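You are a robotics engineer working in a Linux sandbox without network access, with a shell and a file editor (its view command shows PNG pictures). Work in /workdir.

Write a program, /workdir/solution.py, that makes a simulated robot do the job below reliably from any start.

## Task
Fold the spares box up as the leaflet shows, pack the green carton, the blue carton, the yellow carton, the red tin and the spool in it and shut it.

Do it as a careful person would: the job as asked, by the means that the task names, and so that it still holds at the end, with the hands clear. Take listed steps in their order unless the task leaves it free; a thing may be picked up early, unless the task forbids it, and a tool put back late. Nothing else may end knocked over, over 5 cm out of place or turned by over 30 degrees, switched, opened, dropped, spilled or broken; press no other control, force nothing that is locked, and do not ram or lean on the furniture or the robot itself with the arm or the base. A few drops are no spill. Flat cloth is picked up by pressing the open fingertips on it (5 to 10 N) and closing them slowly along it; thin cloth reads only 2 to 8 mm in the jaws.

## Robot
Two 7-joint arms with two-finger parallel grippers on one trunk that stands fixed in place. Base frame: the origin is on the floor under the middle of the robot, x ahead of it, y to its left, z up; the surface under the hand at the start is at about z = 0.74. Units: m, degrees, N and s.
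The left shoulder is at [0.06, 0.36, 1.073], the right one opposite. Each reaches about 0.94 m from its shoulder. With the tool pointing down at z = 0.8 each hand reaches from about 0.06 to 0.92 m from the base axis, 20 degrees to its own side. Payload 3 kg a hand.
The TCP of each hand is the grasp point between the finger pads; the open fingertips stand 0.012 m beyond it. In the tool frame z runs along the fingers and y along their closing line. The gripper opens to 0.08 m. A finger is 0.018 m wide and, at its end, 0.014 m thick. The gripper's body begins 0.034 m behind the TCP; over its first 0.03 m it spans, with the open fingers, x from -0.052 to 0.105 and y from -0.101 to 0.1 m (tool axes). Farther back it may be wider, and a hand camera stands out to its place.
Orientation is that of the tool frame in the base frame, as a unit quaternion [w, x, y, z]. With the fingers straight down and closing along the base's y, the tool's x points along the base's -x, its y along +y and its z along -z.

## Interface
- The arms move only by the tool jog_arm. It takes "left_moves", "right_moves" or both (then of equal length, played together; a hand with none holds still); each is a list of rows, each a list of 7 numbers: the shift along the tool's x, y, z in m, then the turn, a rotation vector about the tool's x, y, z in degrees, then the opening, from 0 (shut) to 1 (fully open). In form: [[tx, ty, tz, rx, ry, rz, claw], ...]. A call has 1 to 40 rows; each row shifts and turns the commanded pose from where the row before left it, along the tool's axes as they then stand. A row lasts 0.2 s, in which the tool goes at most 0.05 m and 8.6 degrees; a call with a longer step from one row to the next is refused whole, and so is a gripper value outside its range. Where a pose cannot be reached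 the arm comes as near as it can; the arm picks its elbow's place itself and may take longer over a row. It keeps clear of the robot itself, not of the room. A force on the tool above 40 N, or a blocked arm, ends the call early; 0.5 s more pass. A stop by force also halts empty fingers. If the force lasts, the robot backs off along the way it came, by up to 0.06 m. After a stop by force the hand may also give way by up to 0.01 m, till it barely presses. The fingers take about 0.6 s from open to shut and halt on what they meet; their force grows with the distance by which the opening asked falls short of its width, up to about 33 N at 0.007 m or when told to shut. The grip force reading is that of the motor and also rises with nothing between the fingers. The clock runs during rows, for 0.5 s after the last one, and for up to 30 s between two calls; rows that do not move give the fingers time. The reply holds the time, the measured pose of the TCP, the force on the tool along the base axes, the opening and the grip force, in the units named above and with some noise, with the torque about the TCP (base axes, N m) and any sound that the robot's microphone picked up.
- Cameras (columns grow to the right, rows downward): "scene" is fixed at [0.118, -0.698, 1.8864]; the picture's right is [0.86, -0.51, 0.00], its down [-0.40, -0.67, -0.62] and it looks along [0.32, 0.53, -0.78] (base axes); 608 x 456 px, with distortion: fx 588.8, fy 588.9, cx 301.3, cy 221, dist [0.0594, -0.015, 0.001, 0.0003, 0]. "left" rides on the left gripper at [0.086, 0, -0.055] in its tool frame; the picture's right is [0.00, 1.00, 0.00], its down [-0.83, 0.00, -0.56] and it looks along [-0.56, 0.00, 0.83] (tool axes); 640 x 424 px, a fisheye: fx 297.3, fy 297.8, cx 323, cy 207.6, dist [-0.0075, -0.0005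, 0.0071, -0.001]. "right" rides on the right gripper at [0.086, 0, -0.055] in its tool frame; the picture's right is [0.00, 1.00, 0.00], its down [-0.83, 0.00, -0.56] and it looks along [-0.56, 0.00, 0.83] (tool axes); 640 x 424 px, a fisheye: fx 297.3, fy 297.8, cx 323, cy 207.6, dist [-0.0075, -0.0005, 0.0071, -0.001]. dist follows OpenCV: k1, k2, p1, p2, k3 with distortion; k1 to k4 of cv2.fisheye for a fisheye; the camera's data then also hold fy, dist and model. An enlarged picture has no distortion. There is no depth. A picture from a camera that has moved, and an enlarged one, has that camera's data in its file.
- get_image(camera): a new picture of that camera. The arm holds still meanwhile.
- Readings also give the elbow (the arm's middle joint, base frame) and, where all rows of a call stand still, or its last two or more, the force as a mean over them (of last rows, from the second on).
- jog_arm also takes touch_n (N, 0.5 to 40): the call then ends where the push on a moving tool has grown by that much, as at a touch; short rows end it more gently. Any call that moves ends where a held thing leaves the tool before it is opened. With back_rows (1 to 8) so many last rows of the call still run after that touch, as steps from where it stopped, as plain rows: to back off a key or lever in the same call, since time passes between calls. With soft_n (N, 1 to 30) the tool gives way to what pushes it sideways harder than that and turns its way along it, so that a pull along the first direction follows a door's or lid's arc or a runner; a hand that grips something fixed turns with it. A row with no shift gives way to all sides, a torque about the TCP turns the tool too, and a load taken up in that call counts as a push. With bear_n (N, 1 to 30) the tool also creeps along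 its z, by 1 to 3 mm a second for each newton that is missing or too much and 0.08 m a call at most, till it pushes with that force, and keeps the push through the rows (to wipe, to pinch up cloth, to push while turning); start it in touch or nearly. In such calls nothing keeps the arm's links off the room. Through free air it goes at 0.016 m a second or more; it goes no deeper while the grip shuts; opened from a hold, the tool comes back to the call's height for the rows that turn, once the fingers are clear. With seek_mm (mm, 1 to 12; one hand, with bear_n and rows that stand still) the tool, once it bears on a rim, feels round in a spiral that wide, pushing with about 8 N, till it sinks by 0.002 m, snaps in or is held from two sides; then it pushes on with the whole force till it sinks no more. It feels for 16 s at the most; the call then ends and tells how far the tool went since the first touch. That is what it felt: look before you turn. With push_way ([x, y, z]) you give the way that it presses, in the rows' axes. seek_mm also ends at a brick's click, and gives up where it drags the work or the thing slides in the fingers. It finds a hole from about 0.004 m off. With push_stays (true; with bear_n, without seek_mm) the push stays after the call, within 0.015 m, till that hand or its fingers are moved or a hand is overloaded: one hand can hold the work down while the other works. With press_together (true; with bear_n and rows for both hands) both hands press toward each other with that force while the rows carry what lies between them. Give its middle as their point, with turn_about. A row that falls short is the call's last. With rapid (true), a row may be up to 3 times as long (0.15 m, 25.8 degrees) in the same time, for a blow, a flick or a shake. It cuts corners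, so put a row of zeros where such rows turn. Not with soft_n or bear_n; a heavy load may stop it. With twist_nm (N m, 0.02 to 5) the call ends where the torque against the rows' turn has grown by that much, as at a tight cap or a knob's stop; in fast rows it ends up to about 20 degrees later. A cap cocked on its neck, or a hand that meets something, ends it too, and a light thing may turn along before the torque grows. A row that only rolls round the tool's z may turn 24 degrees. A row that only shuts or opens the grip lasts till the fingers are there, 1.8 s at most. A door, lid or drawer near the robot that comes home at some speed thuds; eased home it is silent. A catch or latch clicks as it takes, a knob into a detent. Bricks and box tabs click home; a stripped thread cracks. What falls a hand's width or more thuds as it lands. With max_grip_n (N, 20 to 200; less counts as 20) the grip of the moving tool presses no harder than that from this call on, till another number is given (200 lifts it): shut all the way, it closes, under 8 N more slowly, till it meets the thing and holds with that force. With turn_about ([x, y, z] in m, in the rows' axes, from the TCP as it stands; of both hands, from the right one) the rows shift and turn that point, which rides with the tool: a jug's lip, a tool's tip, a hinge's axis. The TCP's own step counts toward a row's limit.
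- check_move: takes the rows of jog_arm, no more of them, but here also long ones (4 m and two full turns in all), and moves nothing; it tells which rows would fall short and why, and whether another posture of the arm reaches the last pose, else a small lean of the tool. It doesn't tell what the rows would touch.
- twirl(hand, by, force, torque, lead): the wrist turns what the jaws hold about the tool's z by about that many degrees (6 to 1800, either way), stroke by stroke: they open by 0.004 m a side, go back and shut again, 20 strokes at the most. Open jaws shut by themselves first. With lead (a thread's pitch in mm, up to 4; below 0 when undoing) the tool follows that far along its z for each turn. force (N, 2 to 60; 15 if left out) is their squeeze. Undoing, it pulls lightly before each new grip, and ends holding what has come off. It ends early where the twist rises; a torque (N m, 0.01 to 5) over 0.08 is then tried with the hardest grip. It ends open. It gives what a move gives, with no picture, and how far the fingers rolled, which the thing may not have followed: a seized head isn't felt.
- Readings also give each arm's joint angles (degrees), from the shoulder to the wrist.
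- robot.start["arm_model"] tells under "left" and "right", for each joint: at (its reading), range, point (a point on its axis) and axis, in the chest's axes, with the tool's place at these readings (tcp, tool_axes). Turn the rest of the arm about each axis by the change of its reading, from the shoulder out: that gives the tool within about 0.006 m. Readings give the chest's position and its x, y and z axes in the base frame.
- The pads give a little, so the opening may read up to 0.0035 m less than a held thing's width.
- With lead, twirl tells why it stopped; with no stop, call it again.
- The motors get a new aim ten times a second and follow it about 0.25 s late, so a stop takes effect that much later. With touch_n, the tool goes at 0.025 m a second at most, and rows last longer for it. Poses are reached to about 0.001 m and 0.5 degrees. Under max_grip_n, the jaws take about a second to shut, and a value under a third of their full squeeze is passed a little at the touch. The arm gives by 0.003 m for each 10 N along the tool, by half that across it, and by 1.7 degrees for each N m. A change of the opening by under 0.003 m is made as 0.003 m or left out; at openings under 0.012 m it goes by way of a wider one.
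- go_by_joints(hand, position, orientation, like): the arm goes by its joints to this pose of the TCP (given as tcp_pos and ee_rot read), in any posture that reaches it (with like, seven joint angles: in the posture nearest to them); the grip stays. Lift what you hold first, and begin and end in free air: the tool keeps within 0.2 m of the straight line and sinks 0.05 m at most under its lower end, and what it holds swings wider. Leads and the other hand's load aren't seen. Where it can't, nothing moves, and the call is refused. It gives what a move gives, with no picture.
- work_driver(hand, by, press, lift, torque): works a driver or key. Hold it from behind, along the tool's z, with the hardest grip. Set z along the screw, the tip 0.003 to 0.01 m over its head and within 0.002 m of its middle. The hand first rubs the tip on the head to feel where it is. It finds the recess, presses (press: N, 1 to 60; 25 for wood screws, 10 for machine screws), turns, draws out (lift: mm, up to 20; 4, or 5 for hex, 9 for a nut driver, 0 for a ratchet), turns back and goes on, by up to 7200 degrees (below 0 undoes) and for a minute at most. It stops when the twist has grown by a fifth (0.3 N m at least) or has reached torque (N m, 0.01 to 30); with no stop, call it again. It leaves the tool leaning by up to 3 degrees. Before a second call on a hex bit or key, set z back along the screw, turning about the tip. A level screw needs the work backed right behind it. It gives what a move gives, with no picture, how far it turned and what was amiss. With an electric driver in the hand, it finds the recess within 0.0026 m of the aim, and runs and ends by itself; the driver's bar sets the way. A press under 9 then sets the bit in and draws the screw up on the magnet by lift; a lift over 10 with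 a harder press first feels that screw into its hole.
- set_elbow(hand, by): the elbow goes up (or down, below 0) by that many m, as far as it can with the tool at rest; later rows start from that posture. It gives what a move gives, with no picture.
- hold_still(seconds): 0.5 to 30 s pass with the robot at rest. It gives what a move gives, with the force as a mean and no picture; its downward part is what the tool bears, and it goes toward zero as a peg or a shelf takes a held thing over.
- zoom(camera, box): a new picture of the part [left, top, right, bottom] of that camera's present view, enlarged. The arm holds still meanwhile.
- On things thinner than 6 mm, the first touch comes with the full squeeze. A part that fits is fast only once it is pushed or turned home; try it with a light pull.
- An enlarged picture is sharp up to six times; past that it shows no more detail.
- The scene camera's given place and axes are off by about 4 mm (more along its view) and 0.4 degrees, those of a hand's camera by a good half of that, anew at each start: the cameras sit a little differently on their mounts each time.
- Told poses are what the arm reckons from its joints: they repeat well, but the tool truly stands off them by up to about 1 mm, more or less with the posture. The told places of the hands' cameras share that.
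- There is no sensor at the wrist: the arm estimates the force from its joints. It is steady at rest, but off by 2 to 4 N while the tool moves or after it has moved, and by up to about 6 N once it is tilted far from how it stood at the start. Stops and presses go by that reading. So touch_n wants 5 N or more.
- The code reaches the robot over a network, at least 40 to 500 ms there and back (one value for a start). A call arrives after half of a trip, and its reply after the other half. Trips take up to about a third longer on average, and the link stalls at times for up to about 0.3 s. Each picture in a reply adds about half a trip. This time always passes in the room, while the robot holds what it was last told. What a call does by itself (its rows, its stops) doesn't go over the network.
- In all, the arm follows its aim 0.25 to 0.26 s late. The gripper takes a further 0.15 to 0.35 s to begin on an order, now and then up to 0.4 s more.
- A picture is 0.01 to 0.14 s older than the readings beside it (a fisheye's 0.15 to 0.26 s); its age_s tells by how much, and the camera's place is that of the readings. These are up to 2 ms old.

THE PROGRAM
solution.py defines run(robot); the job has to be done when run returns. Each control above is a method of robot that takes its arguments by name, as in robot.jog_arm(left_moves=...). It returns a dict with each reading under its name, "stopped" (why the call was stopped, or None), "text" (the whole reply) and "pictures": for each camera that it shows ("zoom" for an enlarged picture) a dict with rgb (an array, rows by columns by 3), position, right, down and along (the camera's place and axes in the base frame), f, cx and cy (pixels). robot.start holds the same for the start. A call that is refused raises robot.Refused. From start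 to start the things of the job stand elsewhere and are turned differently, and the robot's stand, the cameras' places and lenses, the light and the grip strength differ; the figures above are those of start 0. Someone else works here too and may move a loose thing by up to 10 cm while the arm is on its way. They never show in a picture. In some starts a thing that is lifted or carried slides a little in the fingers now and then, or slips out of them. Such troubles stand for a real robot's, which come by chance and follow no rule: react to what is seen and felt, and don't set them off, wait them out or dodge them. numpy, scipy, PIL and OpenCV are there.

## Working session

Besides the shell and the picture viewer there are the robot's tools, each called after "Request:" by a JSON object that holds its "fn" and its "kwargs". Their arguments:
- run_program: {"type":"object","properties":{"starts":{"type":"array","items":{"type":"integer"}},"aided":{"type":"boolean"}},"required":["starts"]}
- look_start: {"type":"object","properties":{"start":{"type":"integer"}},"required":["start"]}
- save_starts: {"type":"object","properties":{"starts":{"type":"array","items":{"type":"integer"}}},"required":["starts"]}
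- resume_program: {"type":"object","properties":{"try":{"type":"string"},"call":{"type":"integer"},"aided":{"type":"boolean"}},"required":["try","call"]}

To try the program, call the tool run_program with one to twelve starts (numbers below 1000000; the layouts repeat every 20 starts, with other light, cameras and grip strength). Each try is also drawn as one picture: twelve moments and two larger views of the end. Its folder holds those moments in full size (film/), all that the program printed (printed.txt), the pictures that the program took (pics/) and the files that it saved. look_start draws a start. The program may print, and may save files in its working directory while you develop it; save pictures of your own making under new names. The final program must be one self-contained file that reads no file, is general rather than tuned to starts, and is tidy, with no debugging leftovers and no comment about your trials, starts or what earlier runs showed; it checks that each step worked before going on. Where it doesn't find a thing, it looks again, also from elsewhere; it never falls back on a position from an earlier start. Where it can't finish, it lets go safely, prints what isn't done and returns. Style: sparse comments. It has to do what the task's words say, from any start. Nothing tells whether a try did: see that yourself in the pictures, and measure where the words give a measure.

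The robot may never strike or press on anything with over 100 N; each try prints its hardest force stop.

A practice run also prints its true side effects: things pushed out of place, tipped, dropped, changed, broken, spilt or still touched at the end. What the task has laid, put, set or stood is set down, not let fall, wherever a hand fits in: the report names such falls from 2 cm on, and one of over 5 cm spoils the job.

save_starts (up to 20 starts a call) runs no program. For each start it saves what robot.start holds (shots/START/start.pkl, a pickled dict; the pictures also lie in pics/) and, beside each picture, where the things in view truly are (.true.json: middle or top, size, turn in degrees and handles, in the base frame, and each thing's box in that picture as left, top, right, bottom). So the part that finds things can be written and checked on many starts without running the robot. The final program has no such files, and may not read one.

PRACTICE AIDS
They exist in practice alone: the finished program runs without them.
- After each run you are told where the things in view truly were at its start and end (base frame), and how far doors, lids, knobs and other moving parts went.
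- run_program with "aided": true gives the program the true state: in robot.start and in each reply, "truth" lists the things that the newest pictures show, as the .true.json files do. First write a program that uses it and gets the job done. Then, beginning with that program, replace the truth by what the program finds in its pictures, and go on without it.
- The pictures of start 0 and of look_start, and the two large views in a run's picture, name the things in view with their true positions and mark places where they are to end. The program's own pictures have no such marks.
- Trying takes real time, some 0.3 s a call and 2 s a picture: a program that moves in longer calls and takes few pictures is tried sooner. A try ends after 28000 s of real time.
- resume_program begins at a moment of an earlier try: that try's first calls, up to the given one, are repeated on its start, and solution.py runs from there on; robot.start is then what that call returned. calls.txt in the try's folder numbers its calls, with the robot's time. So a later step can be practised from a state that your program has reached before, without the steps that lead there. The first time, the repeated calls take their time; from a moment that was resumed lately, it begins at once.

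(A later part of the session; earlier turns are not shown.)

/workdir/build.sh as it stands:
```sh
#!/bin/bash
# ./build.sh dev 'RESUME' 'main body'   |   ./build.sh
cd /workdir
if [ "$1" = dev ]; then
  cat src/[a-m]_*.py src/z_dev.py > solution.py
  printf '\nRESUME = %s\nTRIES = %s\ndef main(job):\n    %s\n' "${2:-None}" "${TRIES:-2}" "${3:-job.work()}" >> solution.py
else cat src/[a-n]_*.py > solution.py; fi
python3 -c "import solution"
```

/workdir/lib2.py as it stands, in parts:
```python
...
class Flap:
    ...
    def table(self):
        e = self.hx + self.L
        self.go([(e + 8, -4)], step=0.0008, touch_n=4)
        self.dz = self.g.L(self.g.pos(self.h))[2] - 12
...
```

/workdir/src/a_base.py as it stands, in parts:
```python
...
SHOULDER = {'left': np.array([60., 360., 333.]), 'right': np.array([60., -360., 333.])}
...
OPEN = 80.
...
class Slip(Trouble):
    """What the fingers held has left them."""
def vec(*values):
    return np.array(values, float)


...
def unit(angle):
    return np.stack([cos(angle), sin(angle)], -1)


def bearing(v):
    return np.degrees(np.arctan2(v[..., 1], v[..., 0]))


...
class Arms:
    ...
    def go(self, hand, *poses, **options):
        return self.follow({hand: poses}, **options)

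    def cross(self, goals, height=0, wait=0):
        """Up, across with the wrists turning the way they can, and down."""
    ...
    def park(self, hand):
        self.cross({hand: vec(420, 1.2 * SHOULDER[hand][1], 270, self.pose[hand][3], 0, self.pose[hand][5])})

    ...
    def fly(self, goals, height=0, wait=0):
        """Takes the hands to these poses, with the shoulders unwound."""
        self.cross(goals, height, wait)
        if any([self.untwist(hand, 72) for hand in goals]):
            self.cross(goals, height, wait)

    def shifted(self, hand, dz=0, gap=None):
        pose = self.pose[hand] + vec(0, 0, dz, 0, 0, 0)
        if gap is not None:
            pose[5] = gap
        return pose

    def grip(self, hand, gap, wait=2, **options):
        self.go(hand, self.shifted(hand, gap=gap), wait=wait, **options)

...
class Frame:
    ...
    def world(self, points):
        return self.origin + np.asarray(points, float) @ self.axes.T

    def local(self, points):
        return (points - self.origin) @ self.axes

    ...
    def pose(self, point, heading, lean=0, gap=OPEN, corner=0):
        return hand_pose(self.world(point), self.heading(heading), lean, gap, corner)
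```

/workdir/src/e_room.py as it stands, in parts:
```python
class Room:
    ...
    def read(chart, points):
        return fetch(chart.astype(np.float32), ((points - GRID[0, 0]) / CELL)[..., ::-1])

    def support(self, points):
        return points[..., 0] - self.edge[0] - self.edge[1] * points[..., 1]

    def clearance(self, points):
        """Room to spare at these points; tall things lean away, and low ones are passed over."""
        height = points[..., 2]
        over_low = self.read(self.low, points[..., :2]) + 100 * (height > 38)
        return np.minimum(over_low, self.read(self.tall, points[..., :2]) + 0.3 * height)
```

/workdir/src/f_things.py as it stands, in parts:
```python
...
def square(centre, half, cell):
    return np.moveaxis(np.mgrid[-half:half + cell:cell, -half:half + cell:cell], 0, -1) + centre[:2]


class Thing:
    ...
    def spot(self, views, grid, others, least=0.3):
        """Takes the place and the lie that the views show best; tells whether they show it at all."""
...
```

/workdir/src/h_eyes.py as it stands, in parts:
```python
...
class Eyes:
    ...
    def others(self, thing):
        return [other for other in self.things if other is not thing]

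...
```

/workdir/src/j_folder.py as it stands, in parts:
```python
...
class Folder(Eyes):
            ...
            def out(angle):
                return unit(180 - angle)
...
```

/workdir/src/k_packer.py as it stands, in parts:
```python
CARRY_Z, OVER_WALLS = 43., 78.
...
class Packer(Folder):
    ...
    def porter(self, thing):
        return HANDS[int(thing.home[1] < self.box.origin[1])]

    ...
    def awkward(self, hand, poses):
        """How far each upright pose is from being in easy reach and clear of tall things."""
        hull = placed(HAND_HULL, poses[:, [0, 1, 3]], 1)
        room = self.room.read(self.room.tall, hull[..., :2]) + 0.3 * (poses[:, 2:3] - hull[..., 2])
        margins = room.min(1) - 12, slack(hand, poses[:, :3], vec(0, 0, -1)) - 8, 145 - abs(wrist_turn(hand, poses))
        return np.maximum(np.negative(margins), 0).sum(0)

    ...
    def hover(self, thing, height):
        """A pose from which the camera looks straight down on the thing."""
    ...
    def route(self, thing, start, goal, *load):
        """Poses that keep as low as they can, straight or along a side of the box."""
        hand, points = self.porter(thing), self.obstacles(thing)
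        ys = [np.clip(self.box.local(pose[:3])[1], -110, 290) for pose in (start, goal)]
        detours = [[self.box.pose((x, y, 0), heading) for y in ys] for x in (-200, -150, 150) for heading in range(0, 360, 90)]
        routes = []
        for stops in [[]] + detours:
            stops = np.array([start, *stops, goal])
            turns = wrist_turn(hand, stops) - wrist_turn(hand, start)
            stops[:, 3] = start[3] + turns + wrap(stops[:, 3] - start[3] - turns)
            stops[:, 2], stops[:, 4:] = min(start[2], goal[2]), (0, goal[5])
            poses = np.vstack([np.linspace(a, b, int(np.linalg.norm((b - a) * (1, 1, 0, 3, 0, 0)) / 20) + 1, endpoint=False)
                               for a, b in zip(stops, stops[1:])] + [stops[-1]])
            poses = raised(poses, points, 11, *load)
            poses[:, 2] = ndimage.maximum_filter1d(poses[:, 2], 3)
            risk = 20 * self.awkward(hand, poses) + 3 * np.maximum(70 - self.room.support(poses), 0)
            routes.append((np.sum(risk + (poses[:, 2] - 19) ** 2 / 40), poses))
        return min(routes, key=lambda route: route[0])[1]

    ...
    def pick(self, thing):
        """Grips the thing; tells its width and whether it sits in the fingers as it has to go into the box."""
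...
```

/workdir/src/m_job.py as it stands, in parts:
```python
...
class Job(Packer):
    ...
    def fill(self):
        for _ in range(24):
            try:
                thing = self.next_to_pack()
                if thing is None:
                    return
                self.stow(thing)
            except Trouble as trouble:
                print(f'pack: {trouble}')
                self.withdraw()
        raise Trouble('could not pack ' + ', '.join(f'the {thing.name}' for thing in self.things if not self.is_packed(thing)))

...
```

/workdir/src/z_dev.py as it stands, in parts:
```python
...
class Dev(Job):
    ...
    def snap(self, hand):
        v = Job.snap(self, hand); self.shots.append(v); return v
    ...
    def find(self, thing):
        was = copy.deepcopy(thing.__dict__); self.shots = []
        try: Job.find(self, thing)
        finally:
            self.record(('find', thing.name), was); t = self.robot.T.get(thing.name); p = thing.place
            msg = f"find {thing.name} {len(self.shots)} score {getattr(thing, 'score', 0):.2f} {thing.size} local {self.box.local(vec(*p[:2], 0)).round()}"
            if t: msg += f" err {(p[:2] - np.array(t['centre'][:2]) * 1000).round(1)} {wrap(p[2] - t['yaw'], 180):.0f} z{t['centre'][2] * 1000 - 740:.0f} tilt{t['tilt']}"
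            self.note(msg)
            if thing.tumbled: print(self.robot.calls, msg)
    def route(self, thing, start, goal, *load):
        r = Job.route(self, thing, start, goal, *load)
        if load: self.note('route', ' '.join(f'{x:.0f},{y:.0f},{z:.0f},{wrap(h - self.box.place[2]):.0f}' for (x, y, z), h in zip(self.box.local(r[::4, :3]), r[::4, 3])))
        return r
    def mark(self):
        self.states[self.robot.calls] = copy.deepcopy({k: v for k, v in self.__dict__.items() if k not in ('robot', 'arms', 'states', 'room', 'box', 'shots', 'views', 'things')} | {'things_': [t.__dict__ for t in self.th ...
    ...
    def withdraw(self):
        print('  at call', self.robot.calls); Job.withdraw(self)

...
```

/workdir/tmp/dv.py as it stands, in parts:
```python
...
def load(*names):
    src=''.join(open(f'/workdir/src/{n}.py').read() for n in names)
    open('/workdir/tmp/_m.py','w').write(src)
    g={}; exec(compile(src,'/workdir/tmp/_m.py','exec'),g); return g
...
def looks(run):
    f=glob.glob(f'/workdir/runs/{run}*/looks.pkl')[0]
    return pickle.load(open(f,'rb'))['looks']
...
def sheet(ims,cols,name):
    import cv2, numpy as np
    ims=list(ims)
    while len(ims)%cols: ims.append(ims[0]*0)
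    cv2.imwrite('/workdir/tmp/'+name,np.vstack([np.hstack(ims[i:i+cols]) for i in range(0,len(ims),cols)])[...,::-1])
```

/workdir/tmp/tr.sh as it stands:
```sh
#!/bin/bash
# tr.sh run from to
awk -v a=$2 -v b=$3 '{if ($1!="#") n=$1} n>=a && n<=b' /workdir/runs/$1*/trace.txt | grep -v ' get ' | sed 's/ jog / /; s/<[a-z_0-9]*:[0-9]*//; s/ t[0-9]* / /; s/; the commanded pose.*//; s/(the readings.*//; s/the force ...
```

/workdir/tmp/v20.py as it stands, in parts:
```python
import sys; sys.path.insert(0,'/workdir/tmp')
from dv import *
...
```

```bash
cd /workdir; cat > tmp/ed.py <<'EOF'
def sub(p, *pairs):
    s=open('/workdir/src/'+p).read()
    for a,b in pairs:
        assert s.count(a)==1, (p,a,s.count(a))
        s=s.replace(a,b)
    open('/workdir/src/'+p,'w').write(s)
EOF
python3 - <<'EOF'
import sys; sys.path.insert(0,'/workdir/tmp')
from ed import sub
sub('k_packer.py',
("for x in (-200, -150, 150) for","for x in (-210, -160, -125, 160) for"),
("""            risk = 20 * self.awkward(hand, poses) + 3 * np.maximum(70 - self.room.support(poses), 0)
            routes.append((np.sum(risk + (poses[:, 2] - 19) ** 2 / 40), poses))
""","""            risk = 30 * self.awkward(hand, poses) + 12 * np.maximum(80 - self.room.support(poses), 0)
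            routes.append((np.sum(risk + poses[:, 2] ** 2 / 90 + 30), poses))
"""))
EOF
./build.sh dev '("079_start47",389)' 'job.fill(); job.shut()'; python3 tmp/p1.py 079_start47 079_start48 079_start49 | grep "^      [-0-9]"
```

```text
      155,-328,44,-21 139,-278,61,-30 123,-228,61,-40 107,-178,44,-49 91,-129,76,-59 75,-79,76,-68 59,-29,76,-77 43,20,74,-87
      225,-354,44,-21 194,-308,44,-29 163,-263,44,-37 133,-218,44,-45 102,-172,44,-53 71,-127,76,-61 40,-82,76,-69 9,-37,76,-77 -21,9,61,-85
      -142,409,44,92 -119,354,44,91 -97,300,44,91 -74,245,184,91 -51,191,184,91 -29,136,184,91 -6,81,120,90 16,27,68,90 39,-28,76,90
      -206,333,44,92 -181,279,44,91 -157,225,130,91 -132,170,157,91 -108,116,157,91 -83,62,120,90 -58,7,86,90
      80,-299,44,-111 65,-246,44,-107 50,-192,44,-104 35,-138,75,-100 21,-85,76,-96 6,-31,76,-92
      217,-292,44,7 194,-251,61,-5 172,-210,61,-17 150,-169,44,-29 127,-128,44,-41 105,-86,76,-53 83,-45,76,-66 60,-4,76,-78 38,37,74,-90
      291,-283,44,7 255,-249,44,-3 220,-214,44,-13 184,-180,44,-24 148,-145,44,-34 113,-111,76,-45 77,-76,76,-55 41,-42,76,-66 6,-7,76,-76 -30,27,73,-87
      -156,378,44,88 -158,325,44,89 -160,270,44,90 -160,210,131,90 -160,151,131,90 -160,91,92,90 -160,32,44,90 -160,-28,44,90 -100,-28,76,90 -41,-28,76,90 19,-28,76,90
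      -229,306,44,88 -177,294,44,90 -160,250,44,90 -160,190,131,90 -160,130,103,90 -160,71,71,90 -160,11,44,90 -140,-29,76,90 -81,-29,76,90
      138,-302,44,-83 113,-248,44,-84 88,-194,44,-85 63,-140,75,-87 38,-86,76,-88 13,-32,76,-89
      83,-370,44,-57 77,-314,61,-61 71,-259,61,-66 65,-203,44,-70 59,-148,44,-75 52,-92,76,-79 46,-37,76,-84 40,19,74,-88
      125,-432,44,-57 106,-378,44,-61 87,-323,61,-64 67,-269,61,-68 48,-215,44,-72 29,-160,44,-76 9,-106,76,-80 -10,-52,76,-84 -29,3,61,-87
      -210,324,44,89 -176,276,44,89 -142,228,150,89 -108,180,185,89 -74,132,185,89 -40,84,145,90 -6,36,71,90 28,-12,76,90
      -122,373,44,89 -111,315,44,89 -99,258,121,89 -88,201,185,89 -76,143,185,89 -65,86,151,90 -53,28,93,90 -42,-29,76,90
      40,-302,44,-147 32,-251,44,-137 25,-200,44,-128 18,-149,44,-118 11,-98,76,-109 3,-47,76,-99 -4,4,76,-90
```

Request:
{"fn": "resume_program", "kwargs": {"try": "079_start47", "call": 389, "aided": true}}

```text
start 47: the program ran to its end; ended at 939 s after 117 calls; force stops 0; side effects: none; picture: runs/081_start47/film.png
truly, at the start (base frame, m): spares box middle [0.625, 0.047, 0.741], turned 169.0 degrees; green carton middle [0.748, 0.356, 0.757], turned -142.0 degrees; spares box inside top [0.625, 0.045, 0.743], turned 169.0 degrees; blue carton middle [0.699, 0.419, 0.757], turned -142.0 degrees; yellow carton middle [0.653, 0.478, 0.756], turned -142.0 degrees; red tin middle [0.571, -0.362, 0.755], turned 109.0 degrees; spool middle [0.666, -0.33, 0.756], turned 109.0 degrees; spares box left lid wing middle [0.693, -0.148, 0.741], turned to 0.0 degrees (shut 90.0, open 0.0); spares box lid middle [0.593, -0.126, 0.741], turned to -0.0 degrees (shut 90.0, open 0.0); spares box left back ear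 middle [0.719, -0.062, 0.741], turned to 0.0 degrees (shut 90.0, open 0.0); spares box lid flap middle [0.578, -0.206, 0.741], turned to 0.0 degrees (shut 90.0, open 0.0); spares box right front ear middle [0.531, 0.159, 0.741], turned to -0.0 degrees (shut 90.0, open 0.0); spares box back wall middle [0.608, -0.042, 0.741], turned to -0.0 degrees (shut 90.0, open 0.0); spares box left side middle [0.736, 0.026, 0.741], turned to 0.0 degrees (shut 90.0, open 0.0); spares box inner wall middle [0.651, 0.185, 0.741], turned to -0.0 degrees (shut 90.0, open 0.0); spares box right lid wing middle [0.491, -0.11, 0.741], turned to 0.0 degrees (shut 90.0, open 0.0)
truly, at the end (base frame, m): spares box inside top [0.658, 0.063, 0.743], turned 149.0 degrees; spares box wall top middle [0.693, 0.121, 0.785], turned to 89.4 degrees (shut 90.0, open 0.0); spares box lid middle [0.655, 0.058, 0.783], turned to 94.0 degrees (shut 90.0, open 0.0); spares box lid flap middle [0.689, 0.114, 0.765], turned to 85.5 degrees (shut 90.0, open 0.0); spares box inner wall middle [0.691, 0.118, 0.763], turned to 89.7 degrees (shut 90.0, open 0.0); spares box front wall middle [0.695, 0.124, 0.763], turned to 89.3 degrees (shut 90.0, open 0.0); spares box right lid wing middle [0.581, 0.106, 0.767], turned to 87.4 degrees (shut 90.0, open 0.0); spares box right side middle [0.58, 0.112, 0.763], turned to 89.3 degrees (shut 90.0, open 0.0); spares box left side middle [0.738, 0.017, 0.763], turned to 89.3 degrees (shut 90.0, open 0.0); spares box back wall middle [0.623, 0.004, 0.763], turned to 87.1 degrees (shut 90.0, open 0.0); spares box leaflet middle [0.998, 0.034, 0.873], turned -99.0 degrees; black spares tray middle [0.618, -0.346, 0.747], turned 109.0 degrees; grey spares tray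 middle [0.702, 0.415, 0.747], turned -142.0 degrees
truly, parts that move: spares box left lid wing turns from 90 (shut) to 0 (open) degrees: 0 at the start, 0 to 166.8 on the way, 87.4 at the end; spares box lid turns from 90 (shut) to 0 (open) degrees: -0 at the start, -0 to 94 on the way, 94 at the end; spares box left back ear turns from 90 (shut) to 0 (open) degrees: 0 at the start, -24.4 to 156.4 on the way, 89.3 at the end; spares box lid flap turns from 90 (shut) to 0 (open) degrees: 0 at the start, 0 to 107.7 on the way, 85.5 at the end; spares box right front ear turns from 90 (shut) to 0 (open) degrees: -0 at the start, -27.9 to 158.9 on the way, 89.5 at the end; spares box back wall turns from 90 (shut) to 0 (open) degrees: -0 at the start, -0.2 to 90.6 on the way, 87.1 at the end; spares box left side turns from 90 (shut) to 0 (open) degrees: 0 at the start, 0 to 144.9 on the way, 89.3 at the end; spares box inner wall turns from 90 (shut) to 0 (open) degrees: -0 at the start, -0 to 108.5 on the way, 89.7 at the end
DONE 506
```

```bash
cd /workdir; python3 - <<'EOF'
import sys; sys.path.insert(0,'/workdir/tmp')
from ed import sub
sub('z_dev.py',
("    def mark(self):","""    drops = None
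    def drop_test(self, seed, count=2):
        self.rng = np.random.default_rng(seed); self.drops = {t.name: count for t in self.things}; self.fill()
    def carry(self, thing, goal, width, depth):
        if not self.drops or not self.drops[thing.name] or thing.astray: return Job.carry(self, thing, goal, width, depth)
        self.drops[thing.name] -= 1
        arms, hand, rng = self.arms, self.porter(thing), self.rng
        start = arms.shifted(hand, max(0, depth + 24 - arms.pose[hand][2]))
        poses = self.route(thing, start, vec(*goal[:5], width), np.hypot(*thing.size[:2]) / 2, depth) * (1, 1, 1, 1, 1, 0)
        arms.go(hand, vec(*start[:2], poses[0, 2], *start[3:]), step=15)
        n = rng.choice(len(poses), p=(poses[:, 2] > 55) / np.sum(poses[:, 2] > 55)); lean = -rng.choice([0, 20, 50, 70])
        arms.go(hand, *poses[:n + 1], step=25)
        arms.go(hand, poses[n] + (0, 0, 12 - lean / 2, 0, 0, 0))
        with suppress(Trouble): arms.go(hand, arms.pose[hand] + (0, 0, 0, 0, lean, 0))
        arms.grip(hand, OPEN); arms.go(hand, arms.pose[hand] * (1, 1, 1, 1, 0, 1))
        print('DROP', thing.name, self.box.local(poses[n, :3]).round(), lean)
        raise Slip('dropped')
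    def mark(self):"""),
("print('  at call', self.robot.calls); Job","print('  at call', self.robot.calls) if not self.drops else 0; Job"))
sub('m_job.py',("for _ in range(24):","for _ in range(30):"))
EOF
python3 -c "
import pickle
for r in ('48','49'):
    S=pickle.load(open(f'runs/079_start{r}/looks.pkl','rb')); print(min(k for k,v in S['states'].items() if v['folds']['back']>18))"
./build.sh dev '("079_start48",403)' 'job.drop_test(1)'
```

```text
403
397
```

Request:
{"fn": "resume_program", "kwargs": {"try": "079_start48", "call": 403, "aided": true}}

```text
start 48: the program ran to its end; ended at 1475 s after 359 calls; force stops 0; side effects: sp clips was dropped, not set down; red tin was let fall 5 cm into its place; spool was let fall 5 cm into its place; picture: runs/082_start48/film.png
truly, at the start (base frame, m): spares box middle [0.547, 0.023, 0.741], turned -160.0 degrees; green carton middle [0.585, 0.343, 0.757], turned -111.0 degrees; spares box inside top [0.547, 0.021, 0.743], turned -160.0 degrees; blue carton middle [0.51, 0.372, 0.757], turned -111.0 degrees; yellow carton middle [0.44, 0.4, 0.756], turned -111.0 degrees; red tin middle [0.521, -0.39, 0.755], turned 104.0 degrees; spool middle [0.618, -0.365, 0.756], turned 104.0 degrees; grey spares tray middle [0.515, 0.371, 0.747], turned -111.0 degrees; spares box inner wall middle [0.5, 0.155, 0.741], turned to -0.0 degrees (shut 90.0, open 0.0); spares box lid middle [0.606, -0.143, 0.741], turned to -0.0 degrees (shut 90.0, open 0.0); spares box right lid wing middle [0.51, -0.18, 0.741], turned to 0.0 degrees (shut 90.0, open 0.0); spares box wall top middle [0.508, 0.132, 0.741], turned to -0.0 degrees (shut 90.0, open 0.0); spares box back wall middle [0.577,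 -0.063, 0.741], turned to -0.0 degrees (shut 90.0, open 0.0); spares box lid flap middle [0.633, -0.22, 0.741], turned to 0.0 degrees (shut 90.0, open 0.0); spares box right back ear middle [0.471, -0.1, 0.741], turned to 0.0 degrees (shut 90.0, open 0.0); spares box front wall middle [0.516, 0.108, 0.741], turned to -0.0 degrees (shut 90.0, open 0.0)
truly, at the end (base frame, m): spares box middle [0.562, 0.007, 0.741], turned 152.0 degrees; green carton middle [0.562, 0.001, 0.756], turned -118.0 degrees; spares box inside top [0.561, 0.006, 0.743], turned 152.0 degrees; blue carton middle [0.511, -0.006, 0.756], turned 152.0 degrees; yellow carton middle [0.581, -0.046, 0.759], turned 152.0 degrees; red tin middle [0.54, 0.051, 0.754], turned 3.0 degrees; spool middle [0.611, 0.014, 0.755], turned -115.0 degrees; spares box lid middle [0.493, -0.125, 0.813], turned to 8.5 degrees (shut 90.0, open 0.0); spares box back wall middle [0.522, -0.069, 0.754], turned to 36.7 degrees (shut 90.0, open 0.0); spares box right back ear middle [0.47, -0.022, 0.763], turned to 84.8 degrees (shut 90.0, open 0.0); spares box left back ear middle [0.59, -0.084, 0.763], turned to 84.0 degrees (shut 90.0, open 0.0); spares box left lid wing middle [0.575, -0.157, 0.826], turned to 87.4 degrees (shut 90.0, open 0.0); spares box right lid wing middle [0.418, -0.075, 0.826], turned to 80.4 degrees (shut 90.0, open 0.0); spares box lid flap middle [0.473, -0.162, 0.875], turned to 55.5 degrees (shut 90.0, open 0.0); spares box right side middle [0.48, 0.05, 0.763], turned to 89.0 degrees (shut 90.0, open 0.0); spares box left side middle [0.643, -0.035, 0.763], turned to 89.0 degrees (shut 90.0, open 0.0)
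truly, parts that move: spares box inner wall turns from 90 (shut) to 0 (open) degrees: -0 at the start, -0 to 90 on the way, 90 at the end; spares box lid turns from 90 (shut) to 0 (open) degrees: -0 at the start, -0 to 22.9 on the way, 8.5 at the end; spares box right lid wing turns from 90 (shut) to 0 (open) degrees: 0 at the start, 0 to 154.4 on the way, 80.4 at the end; spares box wall top turns from 90 (shut) to 0 (open) degrees: -0 at the start, -0 to 89.2 on the way, 89.1 at the end; spares box back wall turns from 90 (shut) to 0 (open) degrees: -0 at the start, -0.2 to 86.9 on the way, 36.7 at the end; spares box lid flap turns from 90 (shut) to 0 (open) degrees: 0 at the start, 0 to 111.4 on the way, 55.5 at the end; spares box right back ear turns from 90 (shut) to 0 (open) degrees: 0 at the start, 0 to 84.9 on the way, 84.8 at the end; spares box front wall turns from 90 (shut) to 0 (open) degrees: -0 at the start, -0 to 89.3 on the way, 89.3 at the end
 local [ 21. -28.   0.] err [-0.   1.7] 70 z14 tilt0
548 find blue carton 1 score 0.68 (48, 36, 26) local [38. 36.  0.] err [-0.7 -0. ] -0 z16 tilt0
551 find yellow carton 1 score 0.77 (40, 24, 32) local [-43.  38.   0.] err [-0.1  0.6] -0 z19 tilt90
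554 find red tin 1 score 0.83 (44, 44, 22) local [-147.  370.    0.] err [-1.   1.6] 70 z15 tilt0
DROP red tin [-160.  131.  103.] -20
pack: dropped
580 find red tin 2 score 0.83 (44, 44, 22) local [-158.  144.    0.] err [-0.5 -1. ] 74 z11 tilt0
597 find blue carton 1 score 0.69 (48, 36, 26) local [39. 36.  0.] err [-1.1  0.1] -0 z16 tilt0
600 find yellow carton 1 score 0.71 (40, 24, 32) local [-43.  38.   0.] err [-0.2  0.5] 1 z19 tilt90
603 find red tin 1 score 0.91 (44, 44, 22) local [ 39. -30.   0.] err [0.5 2. ] -12 z14 tilt0
DROP spool [-81. -29.  76.] -20
pack: dropped
630 find spool 2 score 0.92 (42, 42, 24) local [-33. -15.   0.] err [-0.   1.5] 9 z15 tilt180
646 find blue carton 1 score 0.68 (48, 36, 26) local [38. 36.  0.] err [-0.7 -0. ] -0 z16 tilt0
649 find yellow carton 1 score 0.67 (40, 24, 32) local [-43.  38.   0.] err [0.  0.7] -0 z19 tilt90
652 find red tin 1 score 0.96 (44, 44, 22) local [ 38. -31.   0.] err [1.4 1.5] -12 z14 tilt0
655 find spool 1 score 0.50 (42, 42, 24) local [-221.  302.    0.] err [-1.   1.9] 9 z16 tilt180
DROP spool [-160.   71.   68.] -20
pack: dropped
679 find spool 2 score 0.88 (42, 42, 24) local [-158.   96.    0.] err [-1.2 -0.6] 12 z12 tilt180
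697 find blue carton 1 score 0.66 (48, 36, 26) local [38. 36.  0.] err [-0.6 -0.1] -0 z16 tilt0
700 find yellow carton 1 score 0.64 (40, 24, 32) local [-43.  38.   0.] err [-0.   0.5] -0 z19 tilt90
703 find red tin 1 score 0.92 (44, 44, 22) local [ 39. -30.   0.] err [0.2 1.1] -12 z14 tilt0
706 find spool 1 score 1.10 (42, 42, 24) local [-42. -30.   0.] err [1.5 1. ] -74 z15 tilt180
DROP green carton [  58. -135.   75.] -70
pack: dropped
733 find green carton 2 score 0.46 (75, 28, 26) local [  60. -179.    0.] err [-0.4  1.6] 1 z13 tilt0
750 find blue carton 1 score 0.74 (48, 36, 26) local [38. 36.  0.] err [-0.7 -0.1] -0 z16 tilt0
753 find yellow carton 1 score 0.64 (40, 24, 32) local [-43.  38.   0.] err [-0.4  0.3] 1 z19 tilt90
756 find red tin 1 score 0.88 (44, 44, 22) local [ 39. -29.   0.] err [-0.3  0.6] -12 z14 tilt0
759 find spool 1 score 0.96 (42, 42, 24) local [-42. -30.   0.] err [1.4 0.9] -74 z15 tilt180
762 find green carton 1 score 0.72 (75, 28, 26) local [-4.  5.  0.] err [-0.1  0.5] -0 z16 tilt0
DONE 762
```

```bash
cd /workdir; head -22 runs/082_start48/printed.txt; sed -i 's/if thing.tumbled: print(self.robot.calls, msg)/if thing.astray: print(self.robot.calls, msg)/' src/z_dev.py; ./build.sh dev '("079_start49",397)' 'job.drop_test(2)'
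```

```text
DROP blue carton [ 97. -74.  76.] -70
pack: dropped
443 find blue carton 7 score 0.56 (48, 36, 26) local [ 110. -110.    0.] err [-0.7  0.4] 0 z13 tilt0
460 find blue carton 1 score 0.71 (48, 36, 26) local [38. 37.  0.] err [-1.2  0.8] -0 z16 tilt0
DROP yellow carton [ 89. -89.  76.] -70
pack: dropped
484 find yellow carton 1 score 0.64 (40, 24, 32) local [ 80. -84.   0.] err [0.7 0.2] 1 z16 tilt90
503 find blue carton 1 score 0.69 (48, 36, 26) local [39. 35.  0.] err [-1.2  0.5] -0 z16 tilt0
506 find yellow carton 1 score 0.71 (40, 24, 32) local [-43.  38.   0.] err [0.2 0.2] 1 z19 tilt90
DROP red tin [ 19. -28.  76.] 0
pack: dropped
532 find red tin 1 score 0.96 (44, 44, 22) local [ 21. -28.   0.] err [-0.   1.7] 70 z14 tilt0
548 find blue carton 1 score 0.68 (48, 36, 26) local [38. 36.  0.] err [-0.7 -0. ] -0 z16 tilt0
551 find yellow carton 1 score 0.77 (40, 24, 32) local [-43.  38.   0.] err [-0.1  0.6] -0 z19 tilt90
554 find red tin 1 score 0.83 (44, 44, 22) local [-147.  370.    0.] err [-1.   1.6] 70 z15 tilt0
DROP red tin [-160.  131.  103.] -20
pack: dropped
580 find red tin 2 score 0.83 (44, 44, 22) local [-158.  144.    0.] err [-0.5 -1. ] 74 z11 tilt0
597 find blue carton 1 score 0.69 (48, 36, 26) local [39. 36.  0.] err [-1.1  0.1] -0 z16 tilt0
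600 find yellow carton 1 score 0.71 (40, 24, 32) local [-43.  38.   0.] err [-0.2  0.5] 1 z19 tilt90
603 find red tin 1 score 0.91 (44, 44, 22) local [ 39. -30.   0.] err [0.5 2. ] -12 z14 tilt0
DROP spool [-81. -29.  76.] -20
```

Request:
{"fn": "resume_program", "kwargs": {"try": "079_start49", "call": 397, "aided": true}}

```text
start 49: the program ran to its end; ended at 976 s after 70 calls; force stops 1, the hardest at 40 N; side effects: sp sleeves is still touched; picture: runs/083_start49/film.png
truly, at the start (base frame, m): spares box middle [0.661, 0.051, 0.741], turned 179.0 degrees; green carton middle [0.774, 0.349, 0.757], turned -175.0 degrees; spares box inside top [0.661, 0.049, 0.743], turned 179.0 degrees; blue carton middle [0.767, 0.429, 0.757], turned -175.0 degrees; yellow carton middle [0.761, 0.504, 0.756], turned -175.0 degrees; red tin middle [0.688, -0.319, 0.755], turned -89.0 degrees; spool middle [0.588, -0.321, 0.756], turned -89.0 degrees; spares box right lid wing middle [0.555, -0.127, 0.741], turned to 0.0 degrees (shut 90.0, open 0.0); spares box lid flap middle [0.657, -0.207, 0.741], turned to 0.0 degrees (shut 90.0, open 0.0); spares box lid middle [0.658, -0.126, 0.741], turned to -0.0 degrees (shut 90.0, open 0.0); black spares tray middle [0.638, -0.32, 0.747], turned -89.0 degrees; spares box right back ear middle [0.547, -0.038, 0.741], turned to 0.0 degrees (shut 90.0, open 0.0); spares box back wall middle [0.66, -0.04, 0.741], turned to -0.0 degrees (shut 90.0, open 0.0); spares box right front ear middle [0.55, 0.145, 0.741], turned to -0.0 degrees (shut 90.0, open 0.0); spares box left lid wing middle [0.761, -0.13, 0.741], turned to 0.0 degrees (shut 90.0, open 0.0); spares box inner wall middle [0.663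, 0.191, 0.741], turned to -0.0 degrees (shut 90.0, open 0.0)
truly, at the end (base frame, m): spares box middle [0.661, 0.06, 0.741], turned 152.0 degrees; green carton middle [0.775, 0.349, 0.757], turned -175.0 degrees; spares box inside top [0.661, 0.059, 0.743], turned 152.0 degrees; blue carton middle [0.766, 0.449, 0.778], turned -85.0 degrees; yellow carton middle [0.761, 0.504, 0.756], turned -175.0 degrees; red tin middle [0.688, -0.319, 0.755], turned -89.0 degrees; spool middle [0.588, -0.321, 0.756], turned -89.0 degrees; grey spares tray middle [0.768, 0.424, 0.747], turned -175.0 degrees; spares box front wall middle [0.694, 0.121, 0.763], turned to 89.3 degrees (shut 90.0, open 0.0); spares box wall top middle [0.693, 0.118, 0.785], turned to 89.0 degrees (shut 90.0, open 0.0); spares box inner wall middle [0.691, 0.115, 0.764], turned to 90.0 degrees (shut 90.0, open 0.0); black spares tray middle [0.638, -0.32, 0.747], turned -89.0 degrees; spares box right side middle [0.581, 0.104, 0.763], turned to 89.0 degrees (shut 90.0, open 0.0); spares box lid flap middle [0.571, -0.105, 0.877], turned to 52.1 degrees (shut 90.0, open 0.0); spares box left side middle [0.742, 0.017, 0.763], turned to 89.0 degrees (shut 90.0, open 0.0); spares box lid middle [0.591, -0.07, 0.813], turned to 12.5 degrees (shut 90.0, open 0.0)
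truly, parts that move: spares box right lid wing turns from 90 (shut) to 0 (open) degrees: 0 at the start, -0.2 to 164.7 on the way, 86 at the end; spares box lid flap turns from 90 (shut) to 0 (open) degrees: 0 at the start, 0 to 104.6 on the way, 52.1 at the end; spares box lid turns from 90 (shut) to 0 (open) degrees: -0 at the start, -0.1 to 30.4 on the way, 12.5 at the end; spares box right back ear turns from 90 (shut) to 0 (open) degrees: 0 at the start, -27.9 to 161.5 on the way, 86.3 at the end; spares box back wall turns from 90 (shut) to 0 (open) degrees: -0 at the start, -0.2 to 35.3 on the way, 35.3 at the end; spares box right front ear turns from 90 (shut) to 0 (open) degrees: -0 at the start, -27.9 to 161.2 on the way, 89.5 at the end; spares box left lid wing turns from 90 (shut) to 0 (open) degrees: 0 at the start, 0 to 166.7 on the way, 86.8 at the end; spares box inner wall turns from 90 (shut) to 0 (open) degrees: -0 at the start, -0 to 109.1 on the way, 90 at the end
DROP blue carton [  74. -281.   61.] 0
pack: dropped
426 find blue carton 1 score 0.50 (48, 36, 26) local [  81. -280.    0.] err [1.1 0.9] 2 z31 tilt55
solution.py:1681: RuntimeWarning: invalid value encountered in divide
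  n = rng.choice(len(poses), p=(poses[:, 2] > 55) / np.sum(poses[:, 2] > 55)); lean = -rng.choice([0, 20, 50, 70])
CRASH ValueError('Probabilities contain NaN') [('stow', 1458), ('put_back', 1445), ('carry', 1681), ('numpy.random._generator.Generator.choice', 890)]
```

```bash
cd /workdir; tmp/tr.sh 083 416 470 220; cat > tmp/v21.py <<'EOF'
import sys; sys.path.insert(0,'/workdir/tmp')
from dv import *
import cv2, numpy as np
# v21.py RUN call call ... : last picture of the find looks at these calls
Ls=[L for L in looks(sys.argv[1]) if L['pics'] and (len(sys.argv)<3 or str(L['call']) in sys.argv[2:])]
ims=[]
for L in Ls:
    im=cv2.resize(L['pics'][-1][1]['rgb'][0:240,160:480],None,fx=1.4,fy=1.4,interpolation=cv2.INTER_CUBIC)
    cv2.putText(im,f"{L['call']} {L['tag'][1]}",(5,20),0,0.6,(0,255,0),2); ims.append(im)
sheet(ims,3,'s.png')
EOF
python3 tmp/v21.py 083 $(grep -B1 "# find" runs/083*/trace.txt | grep -o "^[0-9]*" | tr '\n' ' ')
```

```text
416 stow:1464 l[73.1,-279.3,73.7] e[-0.4,1.4,0.7] F[-1,0,-2] g80 | box[-1,-0,1]
417 release:232 l[72.5,-279.6,98.8] e[-1.0,1.0,0.8] F[1,-1,-1] g80 | box[-1,-0,1]
418 withdraw:1500 l[87.6,-305.6,158.6] e[0.6,0.3,-0.2] F[-1,0,0] g80 | box[-1,-0,1]
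419 release:232 r[-26.5,546.8,295.1] e[0.0,0.0,0.1] F[2,0,-2] g80 | box[-1,-0,1]
420 withdraw:1500 r[-41.3,574.1,355.3] e[-0.4,0.9,0.2] F[1,0,0] g80 | fbe=84 box[-1,-0,1]
421 watch:882 l[0.7,-54.1,251.8] e[0.7,0.9,-0.2] F[-1,0,-1] g80 r[0.3,195.3,252.3] e[0.3,0.3,0.3] F[2,0,-2] g80 | box[-1,-0,1]
   # look 2 fit 0.51  err [-1.1  0.4 -0.8] []
424 park:190 r[-25.8,547.7,269.2] e[0.8,0.7,-0.8] F[1,0,0] g80 | box[-1,-0,1]
425 find:1392 l[56.6,-211.6,110.1] e[0.2,0.5,0.1] F[0,-1,0] g80 | box[-1,-0,1]
   # find blue carton 1 score 0.50 (48, 36, 26) local [  81. -280.    0.] err [1.1 0.9] 2 z31 tilt55
427 pick:1411 l[81.7,-279.7,72.7] e[0.3,0.1,-0.3] F[0,1,0] g62 | box[-1,-0,1]
428 pick:1412 l[81.5,-280.4,23.9] e[0.1,-0.5,0.9] F[0,0,3] g62 | box[-1,-0,1]
429 pick:1415 l[81.5,-280.4,23.9] e[0.1,-0.5,0.9] F[0,0,4] g62 | box[-1,-0,1]
430 pick:1416 l[81.3,-280.1,23.8] e[-0.1,-0.3,0.8] F[0,-1,4] g36 | box[-1,-0,1]
   # route 81,-280,61,-144 82,-307,61,-119 83,-334,61,-94 83,-360,44,-69
431 carry:1427 l[81.8,-279.7,60.9] e[0.4,0.2,-0.1] F[0,-1,-1] g36 | box[-1,-0,1]
432 carry:1428 l[83.7,-373.6,50.2] e[0.1,0.3,0.2] F[0,0,-2] g36 | box[-1,-0,1]
433 put_back:1446 l[83.6,-373.6,50.4] e[-0.1,0.3,0.4] F[0,0,-2] g36 | box[-1,-0,1]
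434 set_down:1433 l[83.4,-373.3,24.0] e[-0.2,0.6,3.5] F[-1,-2,0] g36 | box[-1,-0,1] STOP stopped in row 1 (left hand): changed by as much as was asked
435 set_down:1436 l[83.7,-373.8,23.6] e[0.2,-0.4,-0.4] F[-2,-1,0] g54 | box[-1,-0,1]
436 set_down:1437 l[83.6,-373.7,74.3] e[0.2,-0.4,0.3] F[0,0,-1] g54 | box[-1,-0,1]
437 watch:882 l[-1.7,-55.8,251.6] e[-1.7,-0.8,-0.4] F[0,0,-1] g80 r[-0.3,194.8,252.1] e[-0.3,-0.2,0.1] F[2,0,-2] g80 | box[-1,-0,1]
   # look 2 fit 0.51  err [-1.1  0.1 -0.7] []
440 park:190 r[-25.9,547.6,270.0] e[0.1,0.7,0.0] F[2,-1,-1] g80 | box[-1,-0,1]
441 find:1392 l[51.1,-313.7,109.4] e[0.7,-0.3,-0.6] F[0,-1,-1] g80 | box[-1,-0,1]
443 find:1399 l[50.5,-313.2,259.8] e[0.1,0.2,-0.2] F[0,-1,-1] g80 | box[-1,-0,1]
445 overview:878 l[200.5,-117.4,339.0] e[-0.6,0.3,-1.0] F[0,1,0] g80 r[-49.3,338.0,340.2] e[-0.7,-0.4,0.2] F[2,0,-1] g80 | box[-1,-0,1]
448 overview:878 l[315.4,27.1,378.6] e[-1.3,1.7,-1.4] F[0,0,0] g80 r[133.8,358.4,380.3] e[-0.3,-0.3,0.3] F[3,0,-1] g80 | box[-1,-0,1]
451 park:190 r[-27.0,547.3,270.8] e[-1.0,0.4,0.8] F[1,1,0] g80 | box[-1,-0,1]
452 find:1392 l[59.9,-329.0,108.8] e[0.3,-0.1,-1.2] F[-1,-1,-3] g80 | box[-1,-0,1]
454 overview:878 l[200.2,-116.9,338.8] e[-1.0,0.8,-1.2] F[1,0,1] g80 r[-49.5,338.8,340.5] e[-0.9,0.4,0.5] F[3,0,-1] g80 | box[-1,-0,1]
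457 overview:878 l[315.1,26.6,378.4] e[-1.6,1.2,-1.6] F[0,0,0] g80 r[133.2,358.9,379.8] e[-1.0,0.3,-0.2] F[2,0,-2] g80 | box[-1,-0,1]
460 park:190 r[-26.3,548.2,270.9] e[-0.4,1.3,0.9] F[2,0,-2] g80 | box[-1,-0,1]
461 find:1392 l[58.9,-329.7,108.8] e[-0.2,-0.5,-1.2] F[-1,-1,0] g80 | box[-1,-0,1]
   # find blue carton 12 score 0.31 (36, 26, 48) local [  88. -385.    0.] err [ 2.4 -8.3] -88 z17 tilt0
463 pick:1411 l[88.7,-384.3,71.6] e[0.7,0.2,-1.4] F[-1,1,-1] g62 | box[-1,-0,1]
464 pick:1412 l[88.4,-384.4,21.3] e[0.4,0.1,-1.7] F[0,-1,0] g62 | box[-1,-0,1]
465 pick:1415 l[88.6,-384.5,21.3] e[0.5,0.1,-1.7] F[0,-1,1] g62 | box[-1,-0,1]
466 pick:1416 l[88.6,-384.5,21.4] e[0.5,0.1,-1.6] F[0,-1,1] g36 | box[-1,-0,1]
   # route 88,-385,44,-57 84,-376,44,-80
467 carry:1680 l[88.8,-384.0,42.8] e[0.7,0.5,-1.2] F[0,0,-1] g36 | box[-1,-0,1]
```

View /workdir/tmp/s.png

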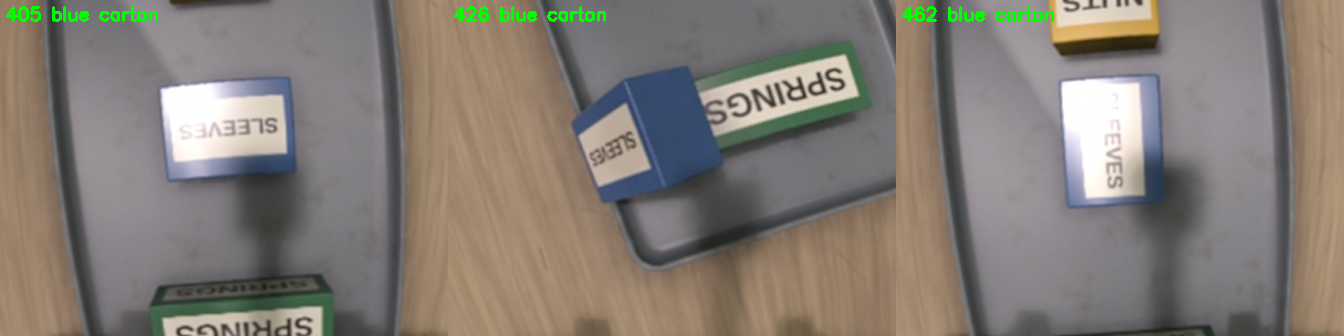

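```bash
cd /workdir; python3 - <<'EOF'
import sys; sys.path.insert(0,'/workdir/tmp')
from ed import sub
sub('z_dev.py',
("    drops = None\n","""    def gather(self):
        rng = np.random.default_rng(int(self.box.place[0] * 100)); arms = self.arms; out = []
        def pictures(thing):
            hand = self.porter(thing); t = self.robot.T[thing.name]
            for off in (0, 0, 45):
                t = self.robot.T[thing.name]; thing.place = vec(*np.array(t['centre'][:2]) * 1000 + off * unit(rng.uniform(0, 360)), thing.place[2])
                arms.fly({hand: self.hover(thing, 110)}, 150, wait=2); v = self.snap(hand)
                out.append(dict(name=thing.name, off=off, hand=hand, pic=v.picture, mount=v.mount.copy(), table=v.table.copy(), T=copy.deepcopy(self.robot.T)))
                if off == 0: best = v
            return best
        for thing in self.things:
            hand = self.porter(thing)
            try:
                self.find(thing)
                for k in range(3):
                    width, _ = self.pick(thing)
                    for _ in range(200):
                        p = self.box.world((rng.uniform(-170, 170), rng.uniform(-220, 280), 75)); h = bearing(p[:2] - SHOULDER[hand][:2]) + (60 if hand == 'left' else -60) + rng.uniform(-20, 20)
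                        pose = vec(*p, h, 0, 0)
                        if self.awkward(hand, pose[None] * (1, 1, .5, 1, 1, 1))[0] == 0 and self.room.support(p) > 130 and self.room.clearance(vec(*p[:2], 0)[None])[0] > 70 and all(np.linalg.norm(o.place[:2] - p[:2]) > 55 for o in self.others(thing)): break
                    arms.cross({hand: pose}, 110)
                    with suppress(Trouble): arms.go(hand, arms.pose[hand] + (0, 0, -10, 0, -rng.choice([60, 75, 85]), 0))
                    arms.grip(hand, OPEN); arms.go(hand, arms.pose[hand] * (1, 1, 0, 1, 0, 1) + (0, 0, 150, 0, 0, 0))
                    thing.tumbled = thing.astray = True
                    arms.fly({hand: vec(*p[:2], 220, h, 0, OPEN)}); self.snap(hand)
                    v = pictures(thing); t = self.robot.T[thing.name]
                    thing.spot([v], square(np.array(t['centre'][:2]) * 1000, 40, 2), self.others(thing), 0.1)
            except Trouble as e:
                print(thing.name, e); arms.grip(hand, OPEN); self.withdraw()
            arms.park(hand)
        pickle.dump(out, open('things.pkl', 'wb'))
    drops = None
"""),
("if not self.drops or not self.drops[thing.name] or thing.astray:","if not self.drops or not self.drops[thing.name] or goal[2] != OVER_WALLS:"),
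("if thing.astray: print(self.robot.calls, msg)","if thing.astray and self.folds['back'] > 10: print(self.robot.calls, msg)"),
("goal[2] != OVER_WALLS","abs(goal[2] - OVER_WALLS) > 0.01"))
EOF
./build.sh dev None 'job.gather()'
```

```text
(no output)
```

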